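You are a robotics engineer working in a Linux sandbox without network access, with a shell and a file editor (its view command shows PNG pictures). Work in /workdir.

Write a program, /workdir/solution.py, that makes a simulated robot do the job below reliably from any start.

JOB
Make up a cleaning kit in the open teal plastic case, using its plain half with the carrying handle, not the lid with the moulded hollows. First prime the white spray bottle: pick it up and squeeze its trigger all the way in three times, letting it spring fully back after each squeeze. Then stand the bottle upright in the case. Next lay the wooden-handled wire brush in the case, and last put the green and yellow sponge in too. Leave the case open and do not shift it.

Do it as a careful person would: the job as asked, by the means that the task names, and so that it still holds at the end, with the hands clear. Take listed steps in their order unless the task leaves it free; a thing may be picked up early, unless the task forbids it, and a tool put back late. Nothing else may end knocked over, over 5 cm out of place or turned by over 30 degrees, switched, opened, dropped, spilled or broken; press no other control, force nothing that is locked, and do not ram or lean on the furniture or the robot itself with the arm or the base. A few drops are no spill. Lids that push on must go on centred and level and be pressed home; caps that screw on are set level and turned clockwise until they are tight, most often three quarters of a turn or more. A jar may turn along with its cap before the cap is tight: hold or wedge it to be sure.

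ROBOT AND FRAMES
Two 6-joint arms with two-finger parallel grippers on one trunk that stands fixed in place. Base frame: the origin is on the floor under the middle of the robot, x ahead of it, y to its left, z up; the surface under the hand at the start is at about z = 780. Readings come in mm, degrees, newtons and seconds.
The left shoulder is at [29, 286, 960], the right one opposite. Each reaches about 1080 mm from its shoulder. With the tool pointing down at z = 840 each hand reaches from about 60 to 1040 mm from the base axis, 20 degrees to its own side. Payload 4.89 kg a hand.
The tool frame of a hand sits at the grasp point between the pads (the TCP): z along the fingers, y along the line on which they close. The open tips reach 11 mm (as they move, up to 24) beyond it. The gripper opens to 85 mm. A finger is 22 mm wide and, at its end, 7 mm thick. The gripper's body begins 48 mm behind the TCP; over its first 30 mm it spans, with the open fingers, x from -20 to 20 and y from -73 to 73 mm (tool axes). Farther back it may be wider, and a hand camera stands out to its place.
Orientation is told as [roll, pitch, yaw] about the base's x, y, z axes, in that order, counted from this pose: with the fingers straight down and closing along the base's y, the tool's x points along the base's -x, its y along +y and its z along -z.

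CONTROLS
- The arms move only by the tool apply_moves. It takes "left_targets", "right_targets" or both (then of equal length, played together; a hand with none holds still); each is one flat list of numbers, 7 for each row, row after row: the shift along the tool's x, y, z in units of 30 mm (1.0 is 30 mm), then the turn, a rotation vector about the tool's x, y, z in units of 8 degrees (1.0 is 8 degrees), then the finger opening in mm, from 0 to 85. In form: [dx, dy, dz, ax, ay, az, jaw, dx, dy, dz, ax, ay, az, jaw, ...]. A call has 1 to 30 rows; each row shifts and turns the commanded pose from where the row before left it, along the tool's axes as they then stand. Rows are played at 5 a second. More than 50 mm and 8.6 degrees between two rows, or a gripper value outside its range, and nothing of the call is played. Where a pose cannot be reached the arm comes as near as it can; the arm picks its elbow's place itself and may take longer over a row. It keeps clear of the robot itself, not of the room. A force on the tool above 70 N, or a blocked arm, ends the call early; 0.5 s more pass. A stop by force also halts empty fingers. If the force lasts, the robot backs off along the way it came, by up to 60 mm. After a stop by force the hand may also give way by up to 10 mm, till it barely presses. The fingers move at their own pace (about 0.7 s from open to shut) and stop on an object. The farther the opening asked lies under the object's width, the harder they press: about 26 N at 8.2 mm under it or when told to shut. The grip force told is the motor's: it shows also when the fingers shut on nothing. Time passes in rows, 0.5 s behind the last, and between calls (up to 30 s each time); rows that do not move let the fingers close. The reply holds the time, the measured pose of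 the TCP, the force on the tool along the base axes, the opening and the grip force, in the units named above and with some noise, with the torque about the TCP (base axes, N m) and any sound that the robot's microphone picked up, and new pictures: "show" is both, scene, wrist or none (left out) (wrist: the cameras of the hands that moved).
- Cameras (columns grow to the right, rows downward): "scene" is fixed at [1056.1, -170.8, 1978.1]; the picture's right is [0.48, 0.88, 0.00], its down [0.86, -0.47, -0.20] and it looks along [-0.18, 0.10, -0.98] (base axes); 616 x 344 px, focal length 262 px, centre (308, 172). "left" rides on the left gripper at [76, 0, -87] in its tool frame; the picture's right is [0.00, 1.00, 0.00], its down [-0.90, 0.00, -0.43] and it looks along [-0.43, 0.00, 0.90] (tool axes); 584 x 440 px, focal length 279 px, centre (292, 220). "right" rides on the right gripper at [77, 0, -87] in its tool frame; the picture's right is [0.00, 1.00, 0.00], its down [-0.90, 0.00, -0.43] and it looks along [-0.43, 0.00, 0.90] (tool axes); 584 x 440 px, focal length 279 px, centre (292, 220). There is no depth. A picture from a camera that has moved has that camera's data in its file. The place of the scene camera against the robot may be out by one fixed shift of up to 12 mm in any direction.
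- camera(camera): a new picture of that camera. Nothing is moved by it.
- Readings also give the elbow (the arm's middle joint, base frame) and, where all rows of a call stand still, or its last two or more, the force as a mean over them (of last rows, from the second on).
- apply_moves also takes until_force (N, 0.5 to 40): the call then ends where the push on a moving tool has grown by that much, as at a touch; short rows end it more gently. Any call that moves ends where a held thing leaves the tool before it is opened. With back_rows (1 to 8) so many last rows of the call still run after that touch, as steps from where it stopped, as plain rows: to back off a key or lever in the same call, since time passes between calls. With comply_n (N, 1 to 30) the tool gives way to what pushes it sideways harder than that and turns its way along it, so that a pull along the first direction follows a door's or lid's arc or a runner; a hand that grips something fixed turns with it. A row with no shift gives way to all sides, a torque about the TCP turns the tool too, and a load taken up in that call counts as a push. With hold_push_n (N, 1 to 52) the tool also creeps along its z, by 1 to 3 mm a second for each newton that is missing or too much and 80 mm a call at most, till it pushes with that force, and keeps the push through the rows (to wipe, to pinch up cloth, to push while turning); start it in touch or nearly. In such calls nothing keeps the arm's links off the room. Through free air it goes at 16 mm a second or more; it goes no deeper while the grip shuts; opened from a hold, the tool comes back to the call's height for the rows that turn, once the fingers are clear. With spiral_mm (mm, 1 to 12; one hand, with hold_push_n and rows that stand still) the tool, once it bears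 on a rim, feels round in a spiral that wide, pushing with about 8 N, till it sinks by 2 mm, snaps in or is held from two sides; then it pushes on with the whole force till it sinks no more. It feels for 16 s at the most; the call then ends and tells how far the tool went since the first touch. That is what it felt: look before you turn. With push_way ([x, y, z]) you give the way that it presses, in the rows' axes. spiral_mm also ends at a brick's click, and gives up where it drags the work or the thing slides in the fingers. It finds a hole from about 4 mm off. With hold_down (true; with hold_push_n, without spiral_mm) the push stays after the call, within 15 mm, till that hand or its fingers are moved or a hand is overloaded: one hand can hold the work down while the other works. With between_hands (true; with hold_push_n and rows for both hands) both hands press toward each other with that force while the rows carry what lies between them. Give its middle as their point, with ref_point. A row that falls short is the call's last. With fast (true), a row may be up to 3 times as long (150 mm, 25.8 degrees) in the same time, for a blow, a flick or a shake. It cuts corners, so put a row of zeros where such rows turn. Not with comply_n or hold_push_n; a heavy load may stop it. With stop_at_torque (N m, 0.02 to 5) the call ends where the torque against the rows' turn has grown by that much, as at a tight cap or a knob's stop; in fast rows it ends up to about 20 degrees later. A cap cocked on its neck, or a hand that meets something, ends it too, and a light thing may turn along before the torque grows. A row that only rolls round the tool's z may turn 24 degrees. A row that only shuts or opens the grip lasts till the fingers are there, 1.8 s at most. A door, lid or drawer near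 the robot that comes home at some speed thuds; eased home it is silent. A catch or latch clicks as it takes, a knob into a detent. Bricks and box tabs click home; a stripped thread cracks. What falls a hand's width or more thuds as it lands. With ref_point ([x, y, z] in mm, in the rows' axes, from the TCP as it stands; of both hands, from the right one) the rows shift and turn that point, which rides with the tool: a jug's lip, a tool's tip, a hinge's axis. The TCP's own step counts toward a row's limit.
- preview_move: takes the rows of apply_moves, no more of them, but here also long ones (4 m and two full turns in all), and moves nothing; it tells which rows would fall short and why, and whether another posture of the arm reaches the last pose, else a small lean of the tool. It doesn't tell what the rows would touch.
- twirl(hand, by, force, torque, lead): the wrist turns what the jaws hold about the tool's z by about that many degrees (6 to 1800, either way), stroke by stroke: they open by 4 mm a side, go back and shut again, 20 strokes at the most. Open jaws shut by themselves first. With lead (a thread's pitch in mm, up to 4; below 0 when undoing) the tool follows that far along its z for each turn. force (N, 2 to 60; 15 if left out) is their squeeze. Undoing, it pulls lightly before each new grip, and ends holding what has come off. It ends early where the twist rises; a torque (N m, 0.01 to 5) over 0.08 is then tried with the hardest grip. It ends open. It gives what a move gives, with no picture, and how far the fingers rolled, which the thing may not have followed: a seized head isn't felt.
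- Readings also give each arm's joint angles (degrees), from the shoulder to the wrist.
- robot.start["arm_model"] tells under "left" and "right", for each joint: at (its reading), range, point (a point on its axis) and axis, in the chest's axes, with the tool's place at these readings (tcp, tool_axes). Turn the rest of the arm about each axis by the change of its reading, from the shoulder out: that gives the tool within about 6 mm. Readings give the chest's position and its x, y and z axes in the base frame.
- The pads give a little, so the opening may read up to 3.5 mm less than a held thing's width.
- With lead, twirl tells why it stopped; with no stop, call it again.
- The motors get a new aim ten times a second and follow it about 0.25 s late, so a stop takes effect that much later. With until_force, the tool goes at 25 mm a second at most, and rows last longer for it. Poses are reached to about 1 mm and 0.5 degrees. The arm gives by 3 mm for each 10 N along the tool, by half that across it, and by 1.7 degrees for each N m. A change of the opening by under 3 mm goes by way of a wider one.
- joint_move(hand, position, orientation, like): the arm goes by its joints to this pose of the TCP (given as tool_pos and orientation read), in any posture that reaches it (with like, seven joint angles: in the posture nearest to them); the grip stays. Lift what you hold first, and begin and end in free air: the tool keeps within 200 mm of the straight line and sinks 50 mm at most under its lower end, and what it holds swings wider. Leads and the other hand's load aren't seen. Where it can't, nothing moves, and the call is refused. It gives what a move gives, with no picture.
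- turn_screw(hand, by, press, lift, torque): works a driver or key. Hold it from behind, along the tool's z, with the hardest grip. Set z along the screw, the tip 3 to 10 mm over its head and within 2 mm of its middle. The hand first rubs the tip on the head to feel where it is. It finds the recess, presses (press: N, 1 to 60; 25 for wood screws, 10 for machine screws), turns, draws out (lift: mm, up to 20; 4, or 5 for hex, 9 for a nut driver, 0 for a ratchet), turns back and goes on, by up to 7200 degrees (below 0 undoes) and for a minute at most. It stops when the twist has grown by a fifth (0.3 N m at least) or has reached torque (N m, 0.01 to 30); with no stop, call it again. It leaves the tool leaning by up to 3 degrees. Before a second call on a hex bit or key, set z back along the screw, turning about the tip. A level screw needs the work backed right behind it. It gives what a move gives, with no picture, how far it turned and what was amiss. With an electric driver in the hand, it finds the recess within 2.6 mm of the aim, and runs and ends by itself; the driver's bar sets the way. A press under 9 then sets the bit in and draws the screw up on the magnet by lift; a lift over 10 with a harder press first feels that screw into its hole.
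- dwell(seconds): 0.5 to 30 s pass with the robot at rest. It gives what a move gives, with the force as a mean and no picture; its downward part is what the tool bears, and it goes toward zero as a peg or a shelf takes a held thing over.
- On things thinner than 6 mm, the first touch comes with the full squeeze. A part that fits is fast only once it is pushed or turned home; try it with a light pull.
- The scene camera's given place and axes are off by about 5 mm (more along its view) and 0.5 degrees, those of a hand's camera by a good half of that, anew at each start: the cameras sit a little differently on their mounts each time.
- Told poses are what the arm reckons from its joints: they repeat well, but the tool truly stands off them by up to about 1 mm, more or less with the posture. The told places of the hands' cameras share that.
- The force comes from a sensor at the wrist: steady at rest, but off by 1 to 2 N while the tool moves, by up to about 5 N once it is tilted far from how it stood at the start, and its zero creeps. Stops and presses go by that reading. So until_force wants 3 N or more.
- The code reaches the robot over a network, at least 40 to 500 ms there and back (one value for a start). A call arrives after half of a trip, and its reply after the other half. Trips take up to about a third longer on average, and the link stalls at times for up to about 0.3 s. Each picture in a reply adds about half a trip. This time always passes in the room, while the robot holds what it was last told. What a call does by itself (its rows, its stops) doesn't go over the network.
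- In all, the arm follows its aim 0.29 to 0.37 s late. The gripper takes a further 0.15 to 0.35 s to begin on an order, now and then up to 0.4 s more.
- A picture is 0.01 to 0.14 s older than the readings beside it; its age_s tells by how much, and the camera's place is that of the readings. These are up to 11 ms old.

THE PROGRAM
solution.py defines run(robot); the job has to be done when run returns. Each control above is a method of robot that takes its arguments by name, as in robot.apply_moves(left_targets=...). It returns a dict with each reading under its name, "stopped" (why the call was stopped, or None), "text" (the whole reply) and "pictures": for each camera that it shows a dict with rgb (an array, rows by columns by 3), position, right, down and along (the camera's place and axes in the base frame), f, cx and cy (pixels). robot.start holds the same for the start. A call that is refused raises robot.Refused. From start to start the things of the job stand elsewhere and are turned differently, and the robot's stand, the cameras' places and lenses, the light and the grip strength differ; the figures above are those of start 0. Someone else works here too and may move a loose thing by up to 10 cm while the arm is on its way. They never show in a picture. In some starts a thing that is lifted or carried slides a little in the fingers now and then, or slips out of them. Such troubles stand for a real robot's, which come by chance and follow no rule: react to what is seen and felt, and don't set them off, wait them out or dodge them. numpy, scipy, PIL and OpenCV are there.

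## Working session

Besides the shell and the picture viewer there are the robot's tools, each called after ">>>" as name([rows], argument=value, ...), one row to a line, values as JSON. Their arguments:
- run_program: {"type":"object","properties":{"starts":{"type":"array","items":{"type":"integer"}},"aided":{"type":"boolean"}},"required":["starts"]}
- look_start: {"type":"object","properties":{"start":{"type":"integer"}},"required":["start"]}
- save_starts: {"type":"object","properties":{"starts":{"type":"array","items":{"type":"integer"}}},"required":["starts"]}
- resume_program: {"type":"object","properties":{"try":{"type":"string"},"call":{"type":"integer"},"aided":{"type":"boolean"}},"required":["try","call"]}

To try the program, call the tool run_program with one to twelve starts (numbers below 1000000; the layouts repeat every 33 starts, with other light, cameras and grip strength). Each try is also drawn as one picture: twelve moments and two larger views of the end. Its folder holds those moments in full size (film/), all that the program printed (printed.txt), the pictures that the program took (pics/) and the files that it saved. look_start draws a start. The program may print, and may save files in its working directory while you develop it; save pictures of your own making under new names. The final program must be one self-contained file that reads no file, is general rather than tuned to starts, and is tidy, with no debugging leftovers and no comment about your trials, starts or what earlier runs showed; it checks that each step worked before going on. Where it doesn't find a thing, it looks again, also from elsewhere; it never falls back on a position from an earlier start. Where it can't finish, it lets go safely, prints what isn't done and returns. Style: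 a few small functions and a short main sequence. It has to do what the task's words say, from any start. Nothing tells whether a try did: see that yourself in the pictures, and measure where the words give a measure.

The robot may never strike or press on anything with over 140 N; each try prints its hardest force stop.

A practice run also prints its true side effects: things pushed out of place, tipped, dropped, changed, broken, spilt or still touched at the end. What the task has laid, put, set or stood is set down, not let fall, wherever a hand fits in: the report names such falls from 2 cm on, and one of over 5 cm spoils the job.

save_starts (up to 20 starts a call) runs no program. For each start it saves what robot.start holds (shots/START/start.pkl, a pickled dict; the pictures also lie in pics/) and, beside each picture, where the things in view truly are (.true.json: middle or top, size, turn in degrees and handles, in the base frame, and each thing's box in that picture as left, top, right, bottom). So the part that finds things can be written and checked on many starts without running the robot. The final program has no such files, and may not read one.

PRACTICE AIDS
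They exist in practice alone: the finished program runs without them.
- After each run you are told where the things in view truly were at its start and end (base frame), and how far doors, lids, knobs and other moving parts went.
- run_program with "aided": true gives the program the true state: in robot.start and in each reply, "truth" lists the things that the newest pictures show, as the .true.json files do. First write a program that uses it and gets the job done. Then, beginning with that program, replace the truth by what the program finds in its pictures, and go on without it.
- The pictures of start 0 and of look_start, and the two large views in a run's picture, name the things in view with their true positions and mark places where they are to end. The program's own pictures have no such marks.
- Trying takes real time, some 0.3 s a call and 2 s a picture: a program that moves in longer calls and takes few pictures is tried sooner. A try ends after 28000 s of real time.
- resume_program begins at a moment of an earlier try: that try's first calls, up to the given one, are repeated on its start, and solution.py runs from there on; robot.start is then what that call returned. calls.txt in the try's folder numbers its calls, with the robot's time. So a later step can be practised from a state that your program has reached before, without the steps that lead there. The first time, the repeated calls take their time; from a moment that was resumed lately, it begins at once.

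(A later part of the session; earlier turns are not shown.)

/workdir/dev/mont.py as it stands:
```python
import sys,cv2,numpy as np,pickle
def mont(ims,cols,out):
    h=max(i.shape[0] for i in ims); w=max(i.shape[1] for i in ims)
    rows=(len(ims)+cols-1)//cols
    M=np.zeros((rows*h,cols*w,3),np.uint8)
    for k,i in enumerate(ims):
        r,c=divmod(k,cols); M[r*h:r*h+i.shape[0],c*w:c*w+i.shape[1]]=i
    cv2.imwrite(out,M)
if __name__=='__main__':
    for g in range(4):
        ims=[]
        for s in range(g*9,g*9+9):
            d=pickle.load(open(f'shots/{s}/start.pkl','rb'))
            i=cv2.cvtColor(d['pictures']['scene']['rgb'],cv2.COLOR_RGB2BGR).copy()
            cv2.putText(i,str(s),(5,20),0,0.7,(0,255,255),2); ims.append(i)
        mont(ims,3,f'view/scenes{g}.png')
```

View /workdir/view/scenes2.png

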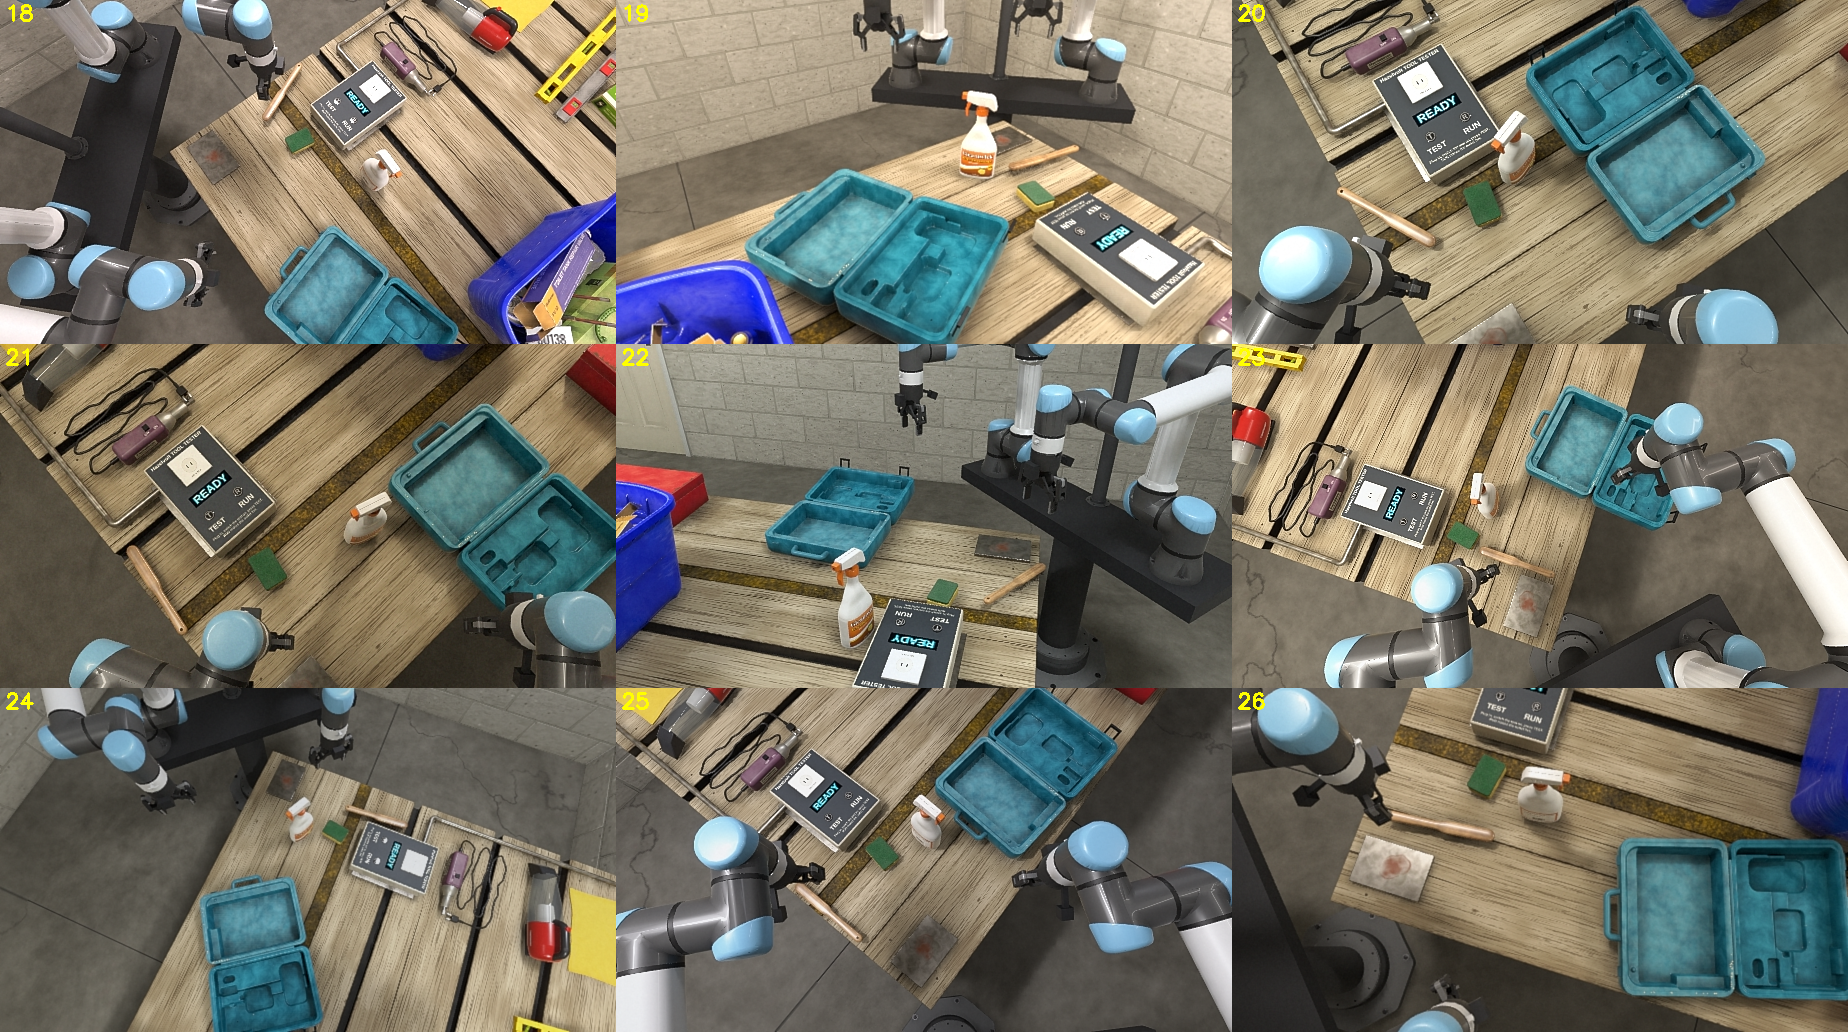

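View /workdir/view/scenes3.png

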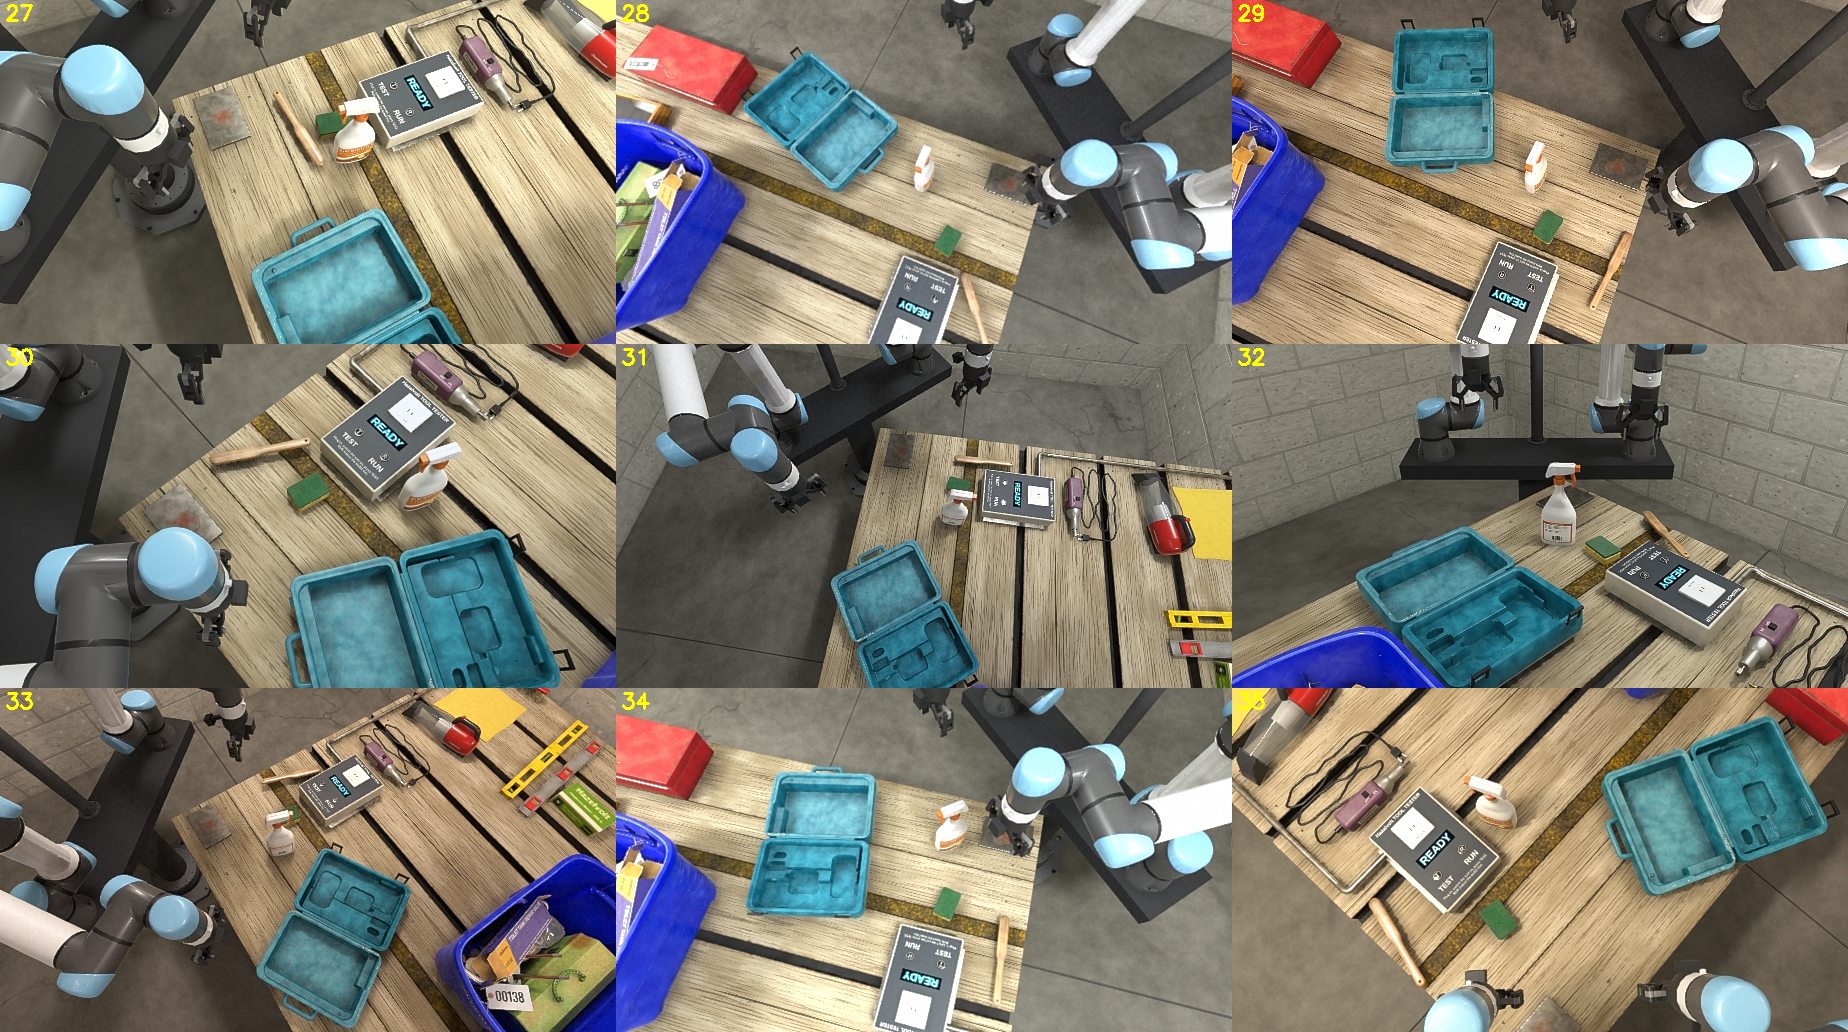

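```bash
cd /workdir; cat > dev/kin.py <<'E'
import numpy as np, json, pickle
from scipy.spatial.transform import Rotation as Rot
R0=np.diag([-1.,1,-1])
def ori2R(o): return Rot.from_euler('xyz',o,degrees=True).as_matrix()@R0
def fk(model,q):
    R=np.eye(3);t=np.zeros(3)
    for a0,p,ax,qq in zip(model['at'],model['point'],model['axis'],q):
        ax=np.array(ax);n=np.linalg.norm(ax)
        if n<.5: continue
        r=Rot.from_rotvec(ax/n*np.radians(qq-a0)).as_matrix();p=np.array(p)
        t=t+R@(p-r@p);R=R@r
    return R@np.array(model['tcp'])+t+[0,0,960],R@np.array(model['tool_axes']).T
def ik(s,p,R):
    z=R[:,2];W=p-242*z-np.array([60,420*s,960.])
    rho=np.hypot(W[0],W[1])
    if rho<140: return None
    th=np.arctan2(W[1],W[0])+s*np.arcsin(134/rho)
    r=np.array([np.cos(th),np.sin(th),0]);l=np.array([-np.sin(th),np.cos(th),0])
    a5=np.cross(z,l);a5/=np.linalg.norm(a5)
    V=W-100*a5;u,v=V@r,V[2];D=np.hypot(u,v)
    if D>817: return None,D
    el=np.arccos((D*D-425**2-392**2)/(2*425*392))
    up=np.arctan2(v,u)+np.arctan2(392*np.sin(el),425+392*np.cos(el))
    q2=90-np.degrees(up);q3=np.degrees(el)
    pitch=np.degrees(np.arctan2(a5[2],a5@r))
    q4=pitch+q2+q3
    q5=np.degrees(np.arccos(-s*-z@l))
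    q6=np.degrees(np.arctan2(R[:,1]@a5,-R[:,0]@a5))
    return np.array([-s*np.degrees(th),q2,0,q3,q4,q5,q6]),D
if __name__=='__main__':
    d=pickle.load(open('shots/0/start.pkl','rb'))
    rng=np.random.default_rng(0)
    for h,s in(('left',1),('right',-1)):
        m=d['arm_model'][h]
        for k in range(4):
            q=np.array(m['at'])+rng.uniform(-40,40,7);q[2]=0
            p,R=fk(m,q);print(h,q.round(1),ik(s,p,R)[0].round(1))
E
python3 dev/kin.py
```

```text
left [ 24.1 -14.6   0.   54.8 122.4 123.   21.6] [ 24.1 -14.6   0.   54.8 122.4  57.  -21.6]
left [ 31.5   7.3   0.  118.8  57.5 118.6 -24.2] [ 31.5   7.3   0.  118.8  57.5  61.4  24.2]
left [ 31.5 -22.1   0.   96.8  81.3  83.8 -24.6] [ 31.5 -22.1   0.   96.8  81.3  96.2  24.6]
left [-16.9  17.4   0.  102.7  88.  129.8  51.6] [-16.9  17.5   0.  102.7  88.   50.2 -51.6]
right [  6.2  25.2   0.   76.3  69.1 107.7  -6.7] [ 6.2 25.2  0.  76.3 69.2 72.3 -6.7]
right [-23.9  12.1   0.  119.9  87.   95.7 -22.9] [-23.9  12.1   0.  119.9  87.   84.3 -22.9]
right [ -1.1   0.2   0.  116.4  76.5  99.9 -42. ] [ -1.1   0.2   0.  116.4  76.5  80.1 -42. ]
right [ 17.9  36.2   0.  115.3  63.   76.9 -36.7] [ 17.9  36.2   0.  115.3  63.  103.1 -36.7]
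```

```bash
cd /workdir; sed -i 's/np.arccos(-s\*-z@l)/np.arccos(-s*z@l)/; s/q6=np.degrees(np.arctan2/q6=-s*np.degrees(np.arctan2/' dev/kin.py; python3 dev/kin.py | head -3; cat > dev/reach.py <<'E'
from kin import *
def toolR(az,tilt):
    return Rot.from_euler('yz',[-tilt,az],degrees=True).as_matrix()@R0
for s in range(33):
    T={x['name']:x for x in json.load(open(f'shots/{s}/pics/000_scene.true.json'))['things']}
    b=T['spray bottle'];p=np.array(b['centre']);p[2]=1040
    out=[]
    for sd in(1,-1):
        ok=[]
        for t in range(-80,81,10):
            q,D=ik(sd,p,toolR(b['yaw']+180,t))
            if D<805: ok.append(t)
        best=min(ik(sd,p,toolR(b['yaw']+180,t))[1] for t in range(-80,81,5))
        out.append((ok[0],ok[-1],int(best)) if ok else int(best))
    br=T['wire brush'];pb=np.array(br['centre']);pb[2]=812
    ob=[]
    for sd in(1,-1):
        ok=[t for t in range(-40,41,10) if ik(sd,pb,toolR(br['yaw'],t))[1]<805]
        ob.append((ok[0],ok[-1]) if ok else None)
    sp=np.array(T['sponge']['centre'])
    osp=[(az,t) for az in (35,) for t in (0,10,20,30) if ik(-1,sp,toolR(az,t))[1]<805][:1]
    c=T['teal tool case'];pc=np.array(c['top']);
    print(s,'bottle',b['centre'][:2],b['yaw'],'L',out[0],'R',out[1],'| brush',ob,'| sp',osp,'| case rho',int(np.hypot(pc[0]-60,pc[1]+420)),c['yaw'])
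E
PYTHONPATH=dev python3 dev/reach.py
```

```text
left [ 24.1 -14.6   0.   54.8 122.4 123.   21.6] [ 24.1 -14.6   0.   54.8 122.4 123.   21.6]
left [ 31.5   7.3   0.  118.8  57.5 118.6 -24.2] [ 31.5   7.3   0.  118.8  57.5 118.6 -24.2]
left [ 31.5 -22.1   0.   96.8  81.3  83.8 -24.6] [ 31.5 -22.1   0.   96.8  81.3  83.8 -24.6]
0 bottle [738.0, -5.0] -156.0 L (-10, 80, 630) R (-10, 80, 523) | brush [(-40, 40), (30, 40)] | sp [(35, 0)] | case rho 909 -19.0
1 bottle [567.0, -15.0] 175.0 L (-40, 80, 447) R (-60, 80, 450) | brush [(-40, 40), (-40, -30)] | sp [(35, 0)] | case rho 840 -36.0
2 bottle [982.0, 163.0] -111.0 L 865 R 859 | brush [(-40, 40), None] | sp [(35, 0)] | case rho 883 -166.0
3 bottle [851.0, -14.0] -137.0 L (40, 80, 770) R (10, 80, 624) | brush [(-40, 20), (-40, 40)] | sp [(35, 0)] | case rho 847 65.0
4 bottle [687.0, -52.0] -72.0 L (-80, 10, 545) R (-80, 80, 654) | brush [(-40, 40), (-40, -20)] | sp [(35, 10)] | case rho 1016 42.0
5 bottle [769.0, -12.0] 54.0 L (-80, 30, 751) R (-80, 0, 561) | brush [(-40, 40), (-40, 40)] | sp [(35, 0)] | case rho 897 -88.0
6 bottle [694.0, -104.0] 52.0 L (-80, 70, 777) R (-80, 30, 450) | brush [(-40, 40), None] | sp [(35, 0)] | case rho 837 -68.0
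7 bottle [874.0, 59.0] 54.0 L (-80, -40, 775) R (-80, -30, 689) | brush [(-40, 40), (-40, 40)] | sp [(35, 0)] | case rho 873 -95.0
8 bottle [1074.0, 92.0] 164.0 L (60, 80, 796) R 928 | brush [(-40, 40), (-40, 40)] | sp [(35, 0)] | case rho 932 -152.0
9 bottle [1039.0, 175.0] 107.0 L 821 R 1021 | brush [(-40, 40), (-40, -10)] | sp [(35, 10)] | case rho 861 146.0
10 bottle [604.0, -14.0] 135.0 L (-30, 80, 418) R (-80, 80, 587) | brush [(-40, 40), (-20, 40)] | sp [(35, 0)] | case rho 894 -9.0
11 bottle [781.0, -85.0] 136.0 L (10, 80, 609) R (-20, 80, 658) | brush [(-40, 40), (-40, -10)] | sp [(35, 0)] | case rho 871 128.0
12 bottle [653.0, -59.0] 103.0 L (-20, 80, 527) R (-80, 80, 596) | brush [(-40, 40), (-40, -30)] | sp [(35, 0)] | case rho 858 -135.0
13 bottle [635.0, 0.0] -180.0 L (-30, 80, 492) R (-30, 80, 492) | brush [(-40, 40), (-10, 40)] | sp [(35, 0)] | case rho 809 -112.0
14 bottle [803.0, -74.0] -137.0 L (40, 80, 773) R (0, 80, 555) | brush [(-40, 40), (-40, 20)] | sp [(35, 0)] | case rho 894 138.0
15 bottle [814.0, 99.0] -11.0 L (-80, 0, 553) R (-80, -20, 716) | brush [(-40, 40), (-40, 40)] | sp [(35, 0)] | case rho 855 -36.0
16 bottle [591.0, 28.0] -79.0 L (-80, 60, 428) R (-70, 80, 527) | brush [(-40, 40), (20, 40)] | sp [(35, 0)] | case rho 811 124.0
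17 bottle [1030.0, -2.0] -62.0 L 829 R 964 | brush [(-40, 40), (-40, -10)] | sp [(35, 0)] | case rho 817 51.0
18 bottle [1007.0, 31.0] 130.0 L (50, 80, 776) R 924 | brush [(-40, 40), (-40, -10)] | sp [(35, 0)] | case rho 839 -125.0
19 bottle [701.0, -41.0] 87.0 L (-20, 80, 591) R (-80, 40, 543) | brush [(-40, 40), (-40, 40)] | sp [(35, 10)] | case rho 997 -21.0
20 bottle [876.0, 41.0] -22.0 L (-80, -20, 628) R (-80, -30, 752) | brush [(-40, 40), (-40, -20)] | sp [(35, 0)] | case rho 907 -47.0
21 bottle [842.0, -105.0] -59.0 L (-80, -30, 689) R (-80, 0, 737) | brush [(-40, 40), (40, 40)] | sp [(35, 0)] | case rho 925 129.0
22 bottle [1002.0, 141.0] -154.0 L (50, 80, 775) R 828 | brush [(-40, 40), (-40, 30)] | sp [(35, 0)] | case rho 823 127.0
23 bottle [788.0, 4.0] -31.0 L (-80, 0, 564) R (-80, 0, 684) | brush [(-40, 40), (-40, 40)] | sp [(35, 0)] | case rho 786 124.0
24 bottle [708.0, 39.0] 110.0 L (-20, 80, 518) R (-80, 50, 696) | brush [(-40, 40), None] | sp [(35, 10)] | case rho 939 -103.0
25 bottle [809.0, 23.0] 40.0 L (-80, 0, 707) R (-80, -10, 599) | brush [(-40, 40), (10, 40)] | sp [(35, 10)] | case rho 874 -143.0
26 bottle [846.0, 31.0] 143.0 L (10, 80, 607) R (30, 80, 761) | brush [(-40, 40), (-40, 40)] | sp [(35, 10)] | case rho 948 -122.0
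27 bottle [803.0, 144.0] 37.0 L (-80, 20, 626) R (-80, -20, 661) | brush [(-40, 40), (-40, 40)] | sp [(35, 10)] | case rho 872 -135.0
28 bottle [749.0, -147.0] -134.0 L 809 R (-20, 80, 482) | brush [(-40, 40), None] | sp [(35, 0)] | case rho 913 -157.0
29 bottle [772.0, -33.0] -136.0 L (0, 80, 726) R (0, 80, 543) | brush [(-40, 40), (-40, -20)] | sp [(35, 10)] | case rho 944 156.0
30 bottle [1008.0, 141.0] 25.0 L (-80, -50, 778) R 833 | brush [(-40, 40), (-40, 10)] | sp [(35, 0)] | case rho 842 -76.0
31 bottle [831.0, 26.0] -138.0 L (10, 80, 728) R (10, 80, 622) | brush [(-40, 40), (-40, -20)] | sp [(35, 0)] | case rho 862 -103.0
32 bottle [662.0, 77.0] -101.0 L (-80, 80, 593) R (-10, 80, 548) | brush [(-40, 40), None] | sp [(35, 10)] | case rho 851 -52.0
```

```bash
cd /workdir; cat > dev/lib0.py <<'E'
import numpy as np, pickle, time, os
from scipy.spatial.transform import Rotation as Rot
R0=np.diag([-1.,1,-1])
def ori2R(o): return Rot.from_euler('xyz',o,degrees=True).as_matrix()@R0
def R2ori(R): return Rot.from_matrix(R@R0).as_euler('xyz',degrees=True)
def toolR(az,tilt,roll=0):
    return Rot.from_euler('yz',[-tilt,az],degrees=True).as_matrix()@R0@Rot.from_euler('z',roll,degrees=True).as_matrix()
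def unit(az): return np.array([np.cos(np.radians(az)),np.sin(np.radians(az)),0])
class Bot:
    def __init__(s,robot):
        s.r=robot;s.st=robot.start;s.jaw={h:min(85,s.st[h+'_grip_width']) for h in('left','right')};s.n=0
    def pose(s,h): return np.array(s.st[h+'_tool_pos']),ori2R(s.st[h+'_orientation'])
    def upd(s,r):
        s.st={**s.st,**r};return r
    def move(s,h,p,R=None,jaw=None,step=45,turn=8,**kw):
        p0,Ra=s.pose(h);p=np.array(p,float)
        if R is None:R=Ra
        if jaw is not None:s.jaw[h]=jaw
        rv=Rot.from_matrix(Ra.T@R).as_rotvec(degrees=True)
        n=int(max(1,np.ceil(np.linalg.norm(p-p0)/step),np.ceil(np.linalg.norm(rv)/turn)))
        rows=[]
        for k in range(n):
            Rk=Ra@Rot.from_rotvec(rv*k/n,degrees=True).as_matrix()
            rows.append([*(Rk.T@(p-p0)/n/30),*(rv/n/8),s.jaw[h]])
        for k in range(0,n,30):
            r=s.upd(s.r.apply_moves(**{h+'_targets':[float(v) for x in rows[k:k+30] for v in x]},**kw))
            if r['stopped']:print('STOP',r['stopped']);break
        p1,R1=s.pose(h)
        print(h,'t',r['time'],'err',(p1-p).round(1),round(np.degrees(Rot.from_matrix(R1.T@R).magnitude()),1),'F',r[h+'_contact_force'],'T',r[h+'_wrist_torque'],'w',r[h+'_grip_width'],r[h+'_grasp_force'],'q',r[h+'_joint angles'])
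        return r
    def grip(s,h,w,n=1):
        s.jaw[h]=w
        r=s.upd(s.r.apply_moves(**{h+'_targets':[0,0,0,0,0,0,w]*n}))
        print(h,'grip',w,'t',r['time'],'F',r[h+'_contact_force'],'T',r[h+'_wrist_torque'],'w',r[h+'_grip_width'],r[h+'_grasp_force'],r['stopped'])
        return r
    def snap(s,c,name=None):
        r=s.r.camera(camera=c);s.n+=1
        pickle.dump({'pic':r['pictures'][c],'truth':r.get('truth'),'cam':c},open(f'snap_{s.n:03d}_{name or c}.pkl','wb'))
        return r
def truth(r): return {t['name']:t for t in r['truth']}
E
cat > dev/e1.py <<'E'
def run(robot):
    print(os.getcwd(),os.listdir('.'))
    b=Bot(robot);T=truth(robot.start);B=T['spray bottle'];c=np.array(B['centre']);print(B)
    az=B['yaw']+180
    r=b.move('right',[600,-400,1250]);print(r['text']);print(r.keys())
    # right camera looks at the bottle from behind / side
    for a,t,d,z in[(az,60,170,980),(az+45,65,150,980),(az+90,65,170,960),(az+90,65,70,1010)]:
        R=toolR(a,t);p=np.array([c[0],c[1],z])-d*R[:,2]
        if a==az: b.move('left',[500,450,1250])
        b.move('right',p,R);r=b.snap('right')
    print(r['text']);print(r.keys())
    b.move('right',p-150*R[:,2]+[0,0,100],R)
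    b.move('right',[600,-400,1250],toolR(0,0))
    for a,t,d,z in[(az-90,65,170,960),(az-90,65,70,1010),(az-90,25,70,1040),(az-45,0,60,1050)]:
        R=toolR(a,t);p=np.array([c[0],c[1],z])-d*R[:,2]
        b.move('left',p,R);r=b.snap('left')
    br=T['wire brush'];c=np.array(br['centre'])
    b.move('left',[600,300,1150],toolR(0,0))
    for a,t,d in[(br['yaw']-90,25,100),(br['yaw']-90,60,150),(br['yaw'],0,100)]:
        R=toolR(a,t);p=c-d*R[:,2]+[0,0,40]
        b.move('left',p,R);r=b.snap('left')
    b.move('left',[500,450,1250],toolR(0,0))
    C=T['teal tool case'];c=np.array(C['top'])
    for a,t,d in[(0,25,250),(0,25,120)]:
        R=toolR(a,t);p=c-d*R[:,2]+[0,0,40]
        b.move('right',p,R);r=b.snap('right')
E
cat dev/lib0.py dev/e1.py > solution.py
```

```text
(no output)
```

>>> run_program(starts=[0], aided=true)

```text
start 0: the program ran to its end; ended at 48 s after 32 calls; force stops 0; side effects: none; picture: runs/003_start0/film.png
truly, at the start (base frame, mm): spray bottle middle [738.0, -5.0, 915.0], turned -156.0 degrees; teal tool case top [969.0, -408.0, 788.0], turned -19.0 degrees; wire brush middle [705.0, 332.0, 800.0], turned 27.0 degrees; sponge middle [728.0, 134.0, 796.0]; tool case middle [959.0, -441.0, 816.0], turned -16.0 degrees; steel surface plate middle [417.0, 35.0, 786.0], turned -45.0 degrees; tester test key middle [849.0, 286.0, 852.0], slid to -0.0 (shut 0.0, open 2.0)
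truly, at the end (base frame, mm): spray bottle middle [738.0, -5.0, 915.0], turned -156.0 degrees; teal tool case top [969.0, -408.0, 788.0], turned -19.0 degrees; wire brush middle [705.0, 332.0, 800.0], turned 27.0 degrees; sponge middle [728.0, 134.0, 796.0]; tool case middle [959.0, -441.0, 816.0], turned -16.0 degrees; tool case lid middle [1035.0, -182.0, 816.0], turned to 175.0 degrees (shut 0.0, open 175.0); outer tool case latch middle [953.0, -4.0, 894.0], turned to 17.0 degrees (shut 0.0, open 100.0); inner tool case latch middle [1199.0, -76.0, 894.0], turned to 17.0 degrees (shut 0.0, open 100.0)
truly, parts that move: tester test key slides from 0 (shut) to 2 (open) mm: -0 at the start, -0 to -0 on the way, -0 at the end; outer tool case latch turns from 0 (shut) to 100 (open) degrees: 17 at the start, 17 to 17 on the way, 17 at the end; tool case lid turns from 0 (shut) to 175 (open) degrees: 175 at the start, 175 to 175 on the way, 175 at the end; spray bottle trigger turns from 0 (shut) to 20 (open) degrees: -0 at the start, -0 to -0 on the way, -0 at the end; tester run key slides from 0 (shut) to 2 (open) mm: -0 at the start, -0 to -0 on the way, -0 at the end; inner tool case latch turns from 0 (shut) to 100 (open) degrees: 17 at the start, 17 to 17 on the way, 17 at the end
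es'])
left t 3.9 err [-1.   0.2  0.2] 0.3 F [0.4, -0.8, -0.1] T [0.12, 0.06, 0.01] w 85.2 0.1 q [-21.8, -7.8, 0.0, 81.3, 73.6, 89.8, -21.8]
right t 6.5 err [-0.6  0.2  0.1] 0.2 F [-0.2, 2.5, -2.9] T [0.02, -0.42, -0.19] w 85.2 0.0 q [19.9, 12.6, 0.0, 121.9, 194.5, 86.3, -2.1]
right t 8.6 err [0.3 0.3 0.5] 0.0 F [-1.9, 3.0, -2.8] T [0.22, -0.24, -0.3] w 85.2 0.1 q [-5.3, 22.0, 0.0, 109.2, 161.4, 29.2, -56.3]
right t 11.4 err [-0.2 -1.8  0.1] 0.3 F [-1.6, 3.0, -2.9] T [0.21, 0.11, -0.04] w 85.2 0.1 q [-4.3, 57.6, 0.0, 29.8, 42.1, 36.8, -141.9]
right t 12.9 err [-0.   0.2  0.1] 0.3 F [-0.8, 2.4, -3.1] T [0.27, 0.16, 0.02] w 85.2 0.1 q [1.7, 50.6, 0.0, 42.9, 54.4, 33.2, -133.9]
taken
dict_keys(['stopped', 'text', 'taken', 'truth', 'pictures'])
right t 15.2 err [-26.3  56.1 -74.9] 0.2 F [-1.3, 2.9, -1.9] T [0.09, 0.06, 0.0] w 85.2 0.1 q [-3.2, 64.9, 0.0, 1.2, 21.9, 36.1, -140.4]
right t 19.4 err [0.  1.5 1. ] 0.2 F [0.9, 0.4, 0.8] T [-0.04, 0.11, 0.0] w 85.2 0.0 q [-12.0, 6.3, 0.0, 67.3, 73.8, 90.1, -12.0]
left t 23.3 err [-0.2  0.1  0.1] 0.4 F [0.2, 0.3, 0.5] T [0.0, 0.01, -0.05] w 85.2 0.0 q [-5.5, 21.4, 0.0, 113.6, 169.3, 31.1, -51.5]
left t 24.9 err [-0.6  0.   0.3] 0.3 F [0.3, 0.1, 0.3] T [-0.02, 0.02, -0.03] w 85.2 0.0 q [3.2, 29.1, 0.0, 102.4, 175.9, 36.0, -39.4]
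left t 27.1 err [0.3 0.6 0.8] 0.3 F [0.1, 0.3, 0.0] T [-0.08, 0.02, -0.02] w 85.2 0.2 q [14.8, 27.5, 0.0, 68.6, 112.3, 70.8, -48.2]
left t 29.4 err [-0.5  0.  -0.3] 0.6 F [-0.2, -0.3, -0.4] T [0.03, -0.03, -0.01] w 85.2 0.0 q [22.5, 46.3, 0.0, 29.3, 75.9, 90.2, 1.0]
left t 32.9 err [-1.1 -1.2 -0.3] 0.5 F [0.1, -0.5, -0.2] T [0.06, 0.03, 0.01] w 85.2 0.0 q [-1.4, 6.0, 0.0, 82.7, 88.6, 90.0, -0.8]
left t 35.4 err [ 0.5 -0.7 -0. ] 0.3 F [-0.1, 0.0, 0.4] T [-0.01, -0.02, 0.0] w 85.2 0.0 q [-17.3, 19.4, 0.0, 104.4, 128.0, 65.3, -79.6]
left t 37.2 err [-0.3  0.2 -0.1] 0.4 F [0.2, 0.3, 0.1] T [-0.03, 0.0, -0.04] w 85.2 0.1 q [-38.2, 21.7, 0.0, 115.8, 119.3, 31.5, -111.3]
left t 40.8 err [-0.3 -0.3 -0.8] 0.4 F [0.2, -0.4, 0.1] T [0.06, 0.04, 0.01] w 85.2 0.0 q [-3.9, 25.1, 0.0, 89.6, 114.8, 90.4, 23.0]
left t 43.4 err [ 0.9  1.5 -0.5] 0.5 F [0.6, -0.2, -0.1] T [0.03, 0.09, -0.01] w 85.2 0.1 q [-22.0, -7.5, 0.0, 81.1, 73.6, 89.5, -22.3]
right t 45.7 err [-1.   0.4  0.3] 0.5 F [-1.1, 0.5, 0.0] T [-0.05, -0.2, 0.02] w 85.2 0.1 q [-10.1, 30.7, 0.0, 72.9, 127.8, 85.6, -9.1]
right t 48.0 err [ 2.  -1.1  0.6] 0.4 F [0.4, 0.3, -0.7] T [-0.04, -0.03, 0.04] w 85.2 0.1 q [-9.3, 43.7, 0.0, 69.4, 138.2, 86.1, -8.4]
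```

```bash
cd /workdir; ls runs/003_start0 runs/003_start0/*/; head -c 3500 runs/003_start0/printed.txt; cat runs/003_start0/calls.txt | head -20
```

```text
runs/003_start0:
calls.txt
film
film.png
pics
printed.txt
snap_001_right.pkl
snap_002_right.pkl
snap_003_right.pkl
snap_004_right.pkl
snap_005_left.pkl
snap_006_left.pkl
snap_007_left.pkl
snap_008_left.pkl
snap_009_left.pkl
snap_010_left.pkl
snap_011_left.pkl
snap_012_right.pkl
snap_013_right.pkl
solution.py

runs/003_start0/film/:
00_0s.png
01_7s.png
02_7s.png
03_12s.png
04_19s.png
05_25s.png
06_25s.png
07_33s.png
08_41s.png
09_48s.png
10_48s.png
11_48s.png

runs/003_start0/pics/:
000_left.json
000_left.png
000_right.json
000_right.png
000_scene.json
000_scene.png
005_right.json
005_right.png
007_right.json
007_right.png
009_right.json
009_right.png
012_right.json
012_right.png
017_left.json
017_left.png
020_left.json
020_left.png
022_left.json
022_left.png
024_left.json
024_left.png
028_left.json
028_left.png
030_left.json
030_left.png
033_left.json
033_left.png
036_right.json
036_right.png
039_right.json
039_right.png
/workdir/runs/003_start0 ['.link', 'solution.py', 'printed.txt', 'pics']
{'name': 'spray bottle', 'centre': [738.0, -5.0, 915.0], 'size': [111.0, 58.0, 270.0], 'yaw': -156.0, 'tilt': 0, 'foot_top_z': [780.0, 1050.0]}
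right t 1.7 err [-0.3 -0.1  0. ] 0.1 F [0.8, 0.6, -0.3] T [-0.09, 0.11, 0.01] w 85.2 0.1 q [-12.3, 6.2, 0.0, 67.5, 73.9, 90.0, -12.3]
time: 1.7
left_tool_pos: [533.4, 172.0, 1092.3]
left_orientation: [0.0, 0.0, 0.0]
left_contact_force: [0.1, 0.0, -0.2]
left_wrist_torque: [0.0, 0.01, 0.0]
left_grip_width: 85.2
left_grasp_force: 0.1
left_joint angles: [13.1, 3.8, 0.0, 93.5, 97.3, 90.0, 13.1]
left_elbow: [86.0, 407.0, 1384.0]
right_tool_pos: [599.7, -400.1, 1250.0]
right_orientation: [0.0, -0.1, 0.0]
right_contact_force: [0.8, 0.6, -0.3]
right_wrist_torque: [-0.09, 0.11, 0.01]
right_grip_width: 85.2
right_grasp_force: 0.1
right_joint angles: [-12.3, 6.2, 0.0, 67.5, 73.9, 90.0, -12.3]
right_elbow: [107.0, -423.1, 1382.1]
right joints allow a turn about the tool's z of: [180.0, -160.0]
chest position: [0.1, -0.0, 960.0]
chest axes: [[1.0, 0.0, -0.0002], [0.0, 1.0, 0.0001], [0.0002, -0.0001, 1.0]]
dict_keys(['stopped', 'text', 'time', 'left_tool_pos', 'left_orientation', 'left_contact_force', 'left_wrist_torque', 'left_grip_width', 'left_grasp_force', 'left_joint angles', 'left_elbow', 'right_tool_pos', 'right_orientation', 'right_contact_force', 'right_wrist_torque', 'right_grip_width', 'right_grasp_force', 'right_joint angles', 'right_elbow', "right joints allow a turn about the tool's z of", 'chest position', 'chest axes', 'truth', 'pictures'])
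left t 3.9 err [-1.   0.2  0.2] 0.3 F [0.4, -0.8, -0.1] T [0.12, 0.06, 0.01] w 85.2 0.1 q [-21.8, -7.8, 0.0, 81.3, 73.6, 89.8, -21.8]
right t 6.5 err [-0.6  0.2  0.1] 0.2 F [-0.2, 2.5, -2.9] T [0.02, -0.42, -0.19] w 85.2 0.0 q [19.9, 12.6, 0.0, 121.9, 194.5, 86.3, -2.1]
right t 8.6 err [0.3 0.3 0.5] 0.0 F [-1.9, 3.0, -2.8] T [0.22, -0.24, -0.3] w 85.2 0.1 q [-5.3, 22.0, 0.0, 109.2, 161.4, 29.2, -56.3]
right t 11.4 err [-0.2 -1.8  0.1] 0.3 F [-1.6, 3.0, -2.9] T [0.21, 0.11, -0.04] w 85.2 0.1 q [-4.3, 57.6, 0.0, 29.8, 42.1, 36.8, -141.9]
right t 12.9 err [-0.   0.2  0.1] 0.3 F [-0.8, 2.4, -3.1] T [0.27, 0.16, 0.02] w 85.2 0.1 q [1.7, 50.6, 0.0, 42.9, 54.4, 33.2, -133.9]
taken
dict_keys(['stopped', 'text', 'taken', 'truth', 'pictures'])
right t 15.2 err [-26.3  56.1 -74.9] 0.2 F [-1.3, 2.9, -1.9] T [0.09, 0.06, 0.0] w 85.2 0.1 q [-3.2, 64.9, 0.0, 1.2, 21.9, 36.1, -140.4]
right t 19.4 err [0.  1.5 1. ] 0.2 F [0.9, 0.4, 0.8] T [-0.04, 0.11, 0.0] w 85.2 0.0 q [-12.0, 6.3, 0.0, 67.3, 73.8, 90.1, -12.0]
left t 23.3 err [-0.2  0.1  0.1] 0.4 F [0.2, 0.3, 0.5] T [0.0, 0.01, -0.05] w 85.2 0.0 q [-5.5, 21.4, 0.0, 113.6, 169.3, 31.1, -51.5]
left t 24.9 err [-0.6  0.   0.3] 0.3 F [0.3, 0.1, 0.3] T [-0.02, 0.02, -0.03] w 85.2 0.0 q [3.2, 29.1, 0.0, 102.4, 175.9, 36.0, -39.4]
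left t 27.1 err [0.3 0.6 0.8] 0.3 F [0.1, 0.3, 0.0] T [-0.08, 0.02, -0.02] w 85.2 0.2 q [14.8, 27.5, 0.0, 68.6, 112.3, 70.8, -48.2]
left t 29.4 err [-0.5  0.  -0.3] 0.6 F [-0.2, -0.3, -0.4] T [0.03, -0.03, -0.01] w 85.2 0.0 q [22.5, 46.3, 0.0, 29.3, 75.9, 90.2, 1.0]
left t 32.9 err [-1.1 -1.2 -0.3] 0.5 F [0.1, -0.5, -0.2] T [0.06, 0.03, 0.01] w 85.2 0.0 q [-1.4, 6.0, 0.0, 82.7, 88.6, 90.0, -0.8]
left t 35.4 err [ 0.5 -0.7 -0. ] 0.3 F [-0.1, 0.0, 0.4] T [-0.01, -0.02, 0.0] w 85.2 0.0 q [-17.3, 19.4, 0.0, 104.4, 128.0, 65.3, -79.6]
left t 37.2 err [-0.3  0.2 -0.1] 0.4 F [0.2, 0.3, 0.1] T [-0.03, 0.0, -0.04] w 85.2 0.1 q [-38.2, 21.7,1 1.7 s apply_moves
2 3.9 s apply_moves
3 6.5 s apply_moves
4 6.7 s camera
5 8.6 s apply_moves
6 8.7 s camera
7 11.4 s apply_moves
8 11.6 s camera
9 12.9 s apply_moves
10 13.0 s camera
11 15.2 s apply_moves
12 19.4 s apply_moves
13 23.3 s apply_moves
14 23.4 s camera
15 24.9 s apply_moves
16 24.9 s camera
17 27.1 s apply_moves
18 27.1 s camera
19 29.4 s apply_moves
20 29.5 s camera
```

View /workdir/runs/003_start0/film.png

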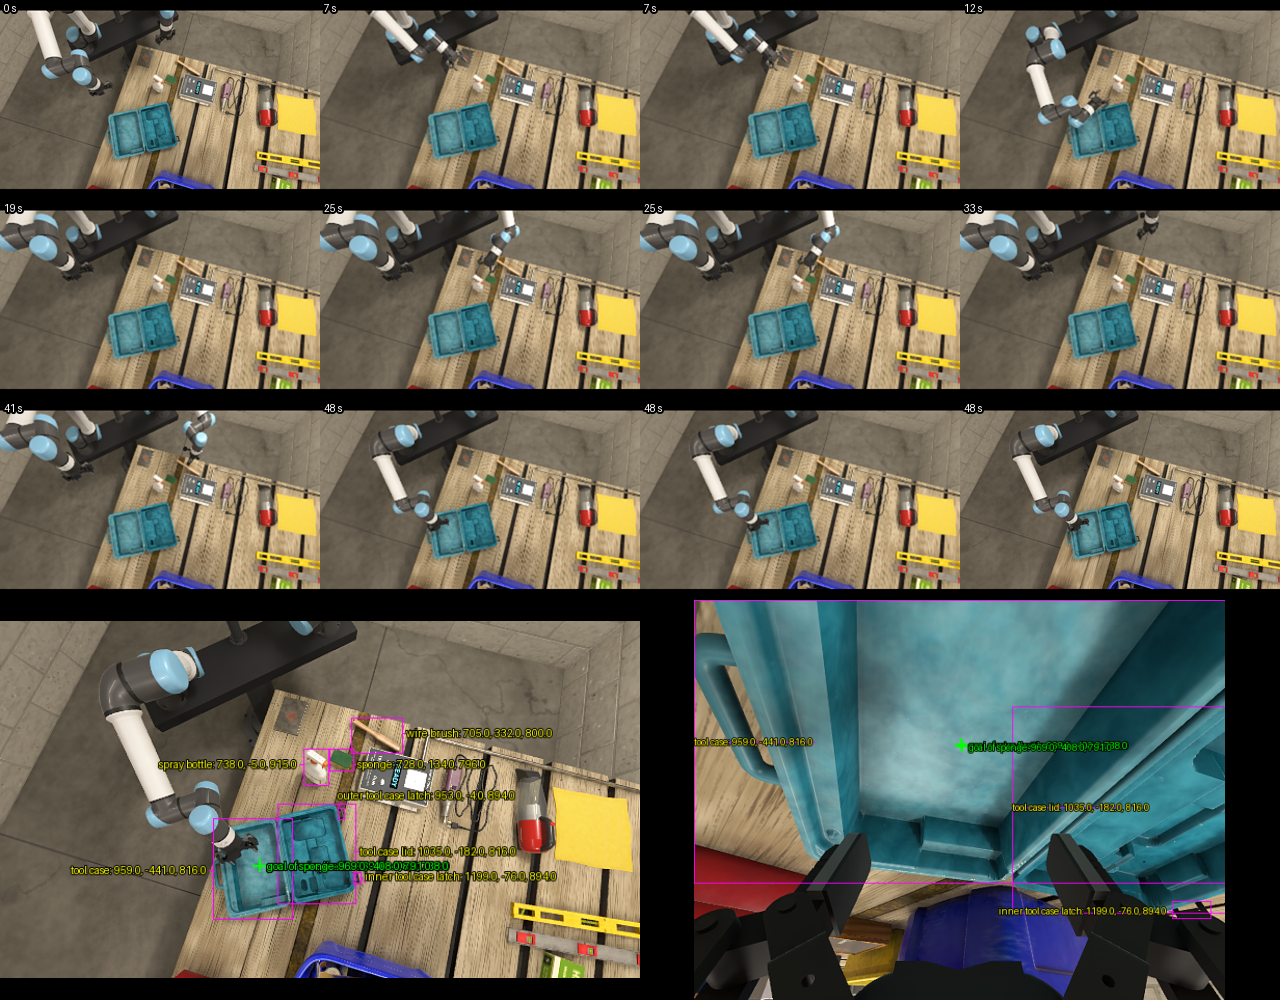

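```bash
cd /workdir; cat > dev/snaps.py <<'E'
import sys,glob,pickle,cv2,numpy as np
from mont import mont
d=sys.argv[1];idx=[int(a) for a in sys.argv[3:]]
fs=sorted(glob.glob(d+'/snap_*.pkl'))
ims=[]
for k,f in enumerate(fs):
    if idx and k+1 not in idx: continue
    s=pickle.load(open(f,'rb'));i=cv2.cvtColor(s['pic']['rgb'],cv2.COLOR_RGB2BGR)
    if s['cam']!='scene': i=i[::-1,::-1].copy()
    cv2.putText(i,f.split('snap_')[-1][:-4],(5,20),0,0.6,(0,255,255),2);ims.append(i)
mont(ims,3,sys.argv[2])
E
PYTHONPATH=dev python3 dev/snaps.py runs/003_start0 view/a.png 1 2 3 4 5 6; PYTHONPATH=dev python3 dev/snaps.py runs/003_start0 view/b.png 7 8 9 10 11 12
```

```text
Traceback (most recent call last):
  File "/workdir/dev/snaps.py", line 1, in <module>
    import sys,glob,pickle,cv2,numpy as np
ModuleNotFoundError: No module named 'cv2'
Traceback (most recent call last):
  File "/workdir/dev/snaps.py", line 1, in <module>
    import sys,glob,pickle,cv2,numpy as np
ModuleNotFoundError: No module named 'cv2'
```

View /workdir/view/a.png

```text
The path /workdir/view/a.png does not exist. Please provide a valid path.
```

View /workdir/view/b.png

```text
The path /workdir/view/b.png does not exist. Please provide a valid path.
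```

```bash
cd /workdir; echo $PYTHONPATH; python3 dev/snaps.py runs/003_start0 view/a.png 1 2 3 4 5 6; python3 dev/snaps.py runs/003_start0 view/b.png 7 8 9 10 11 12
```

```text
(no output)
```

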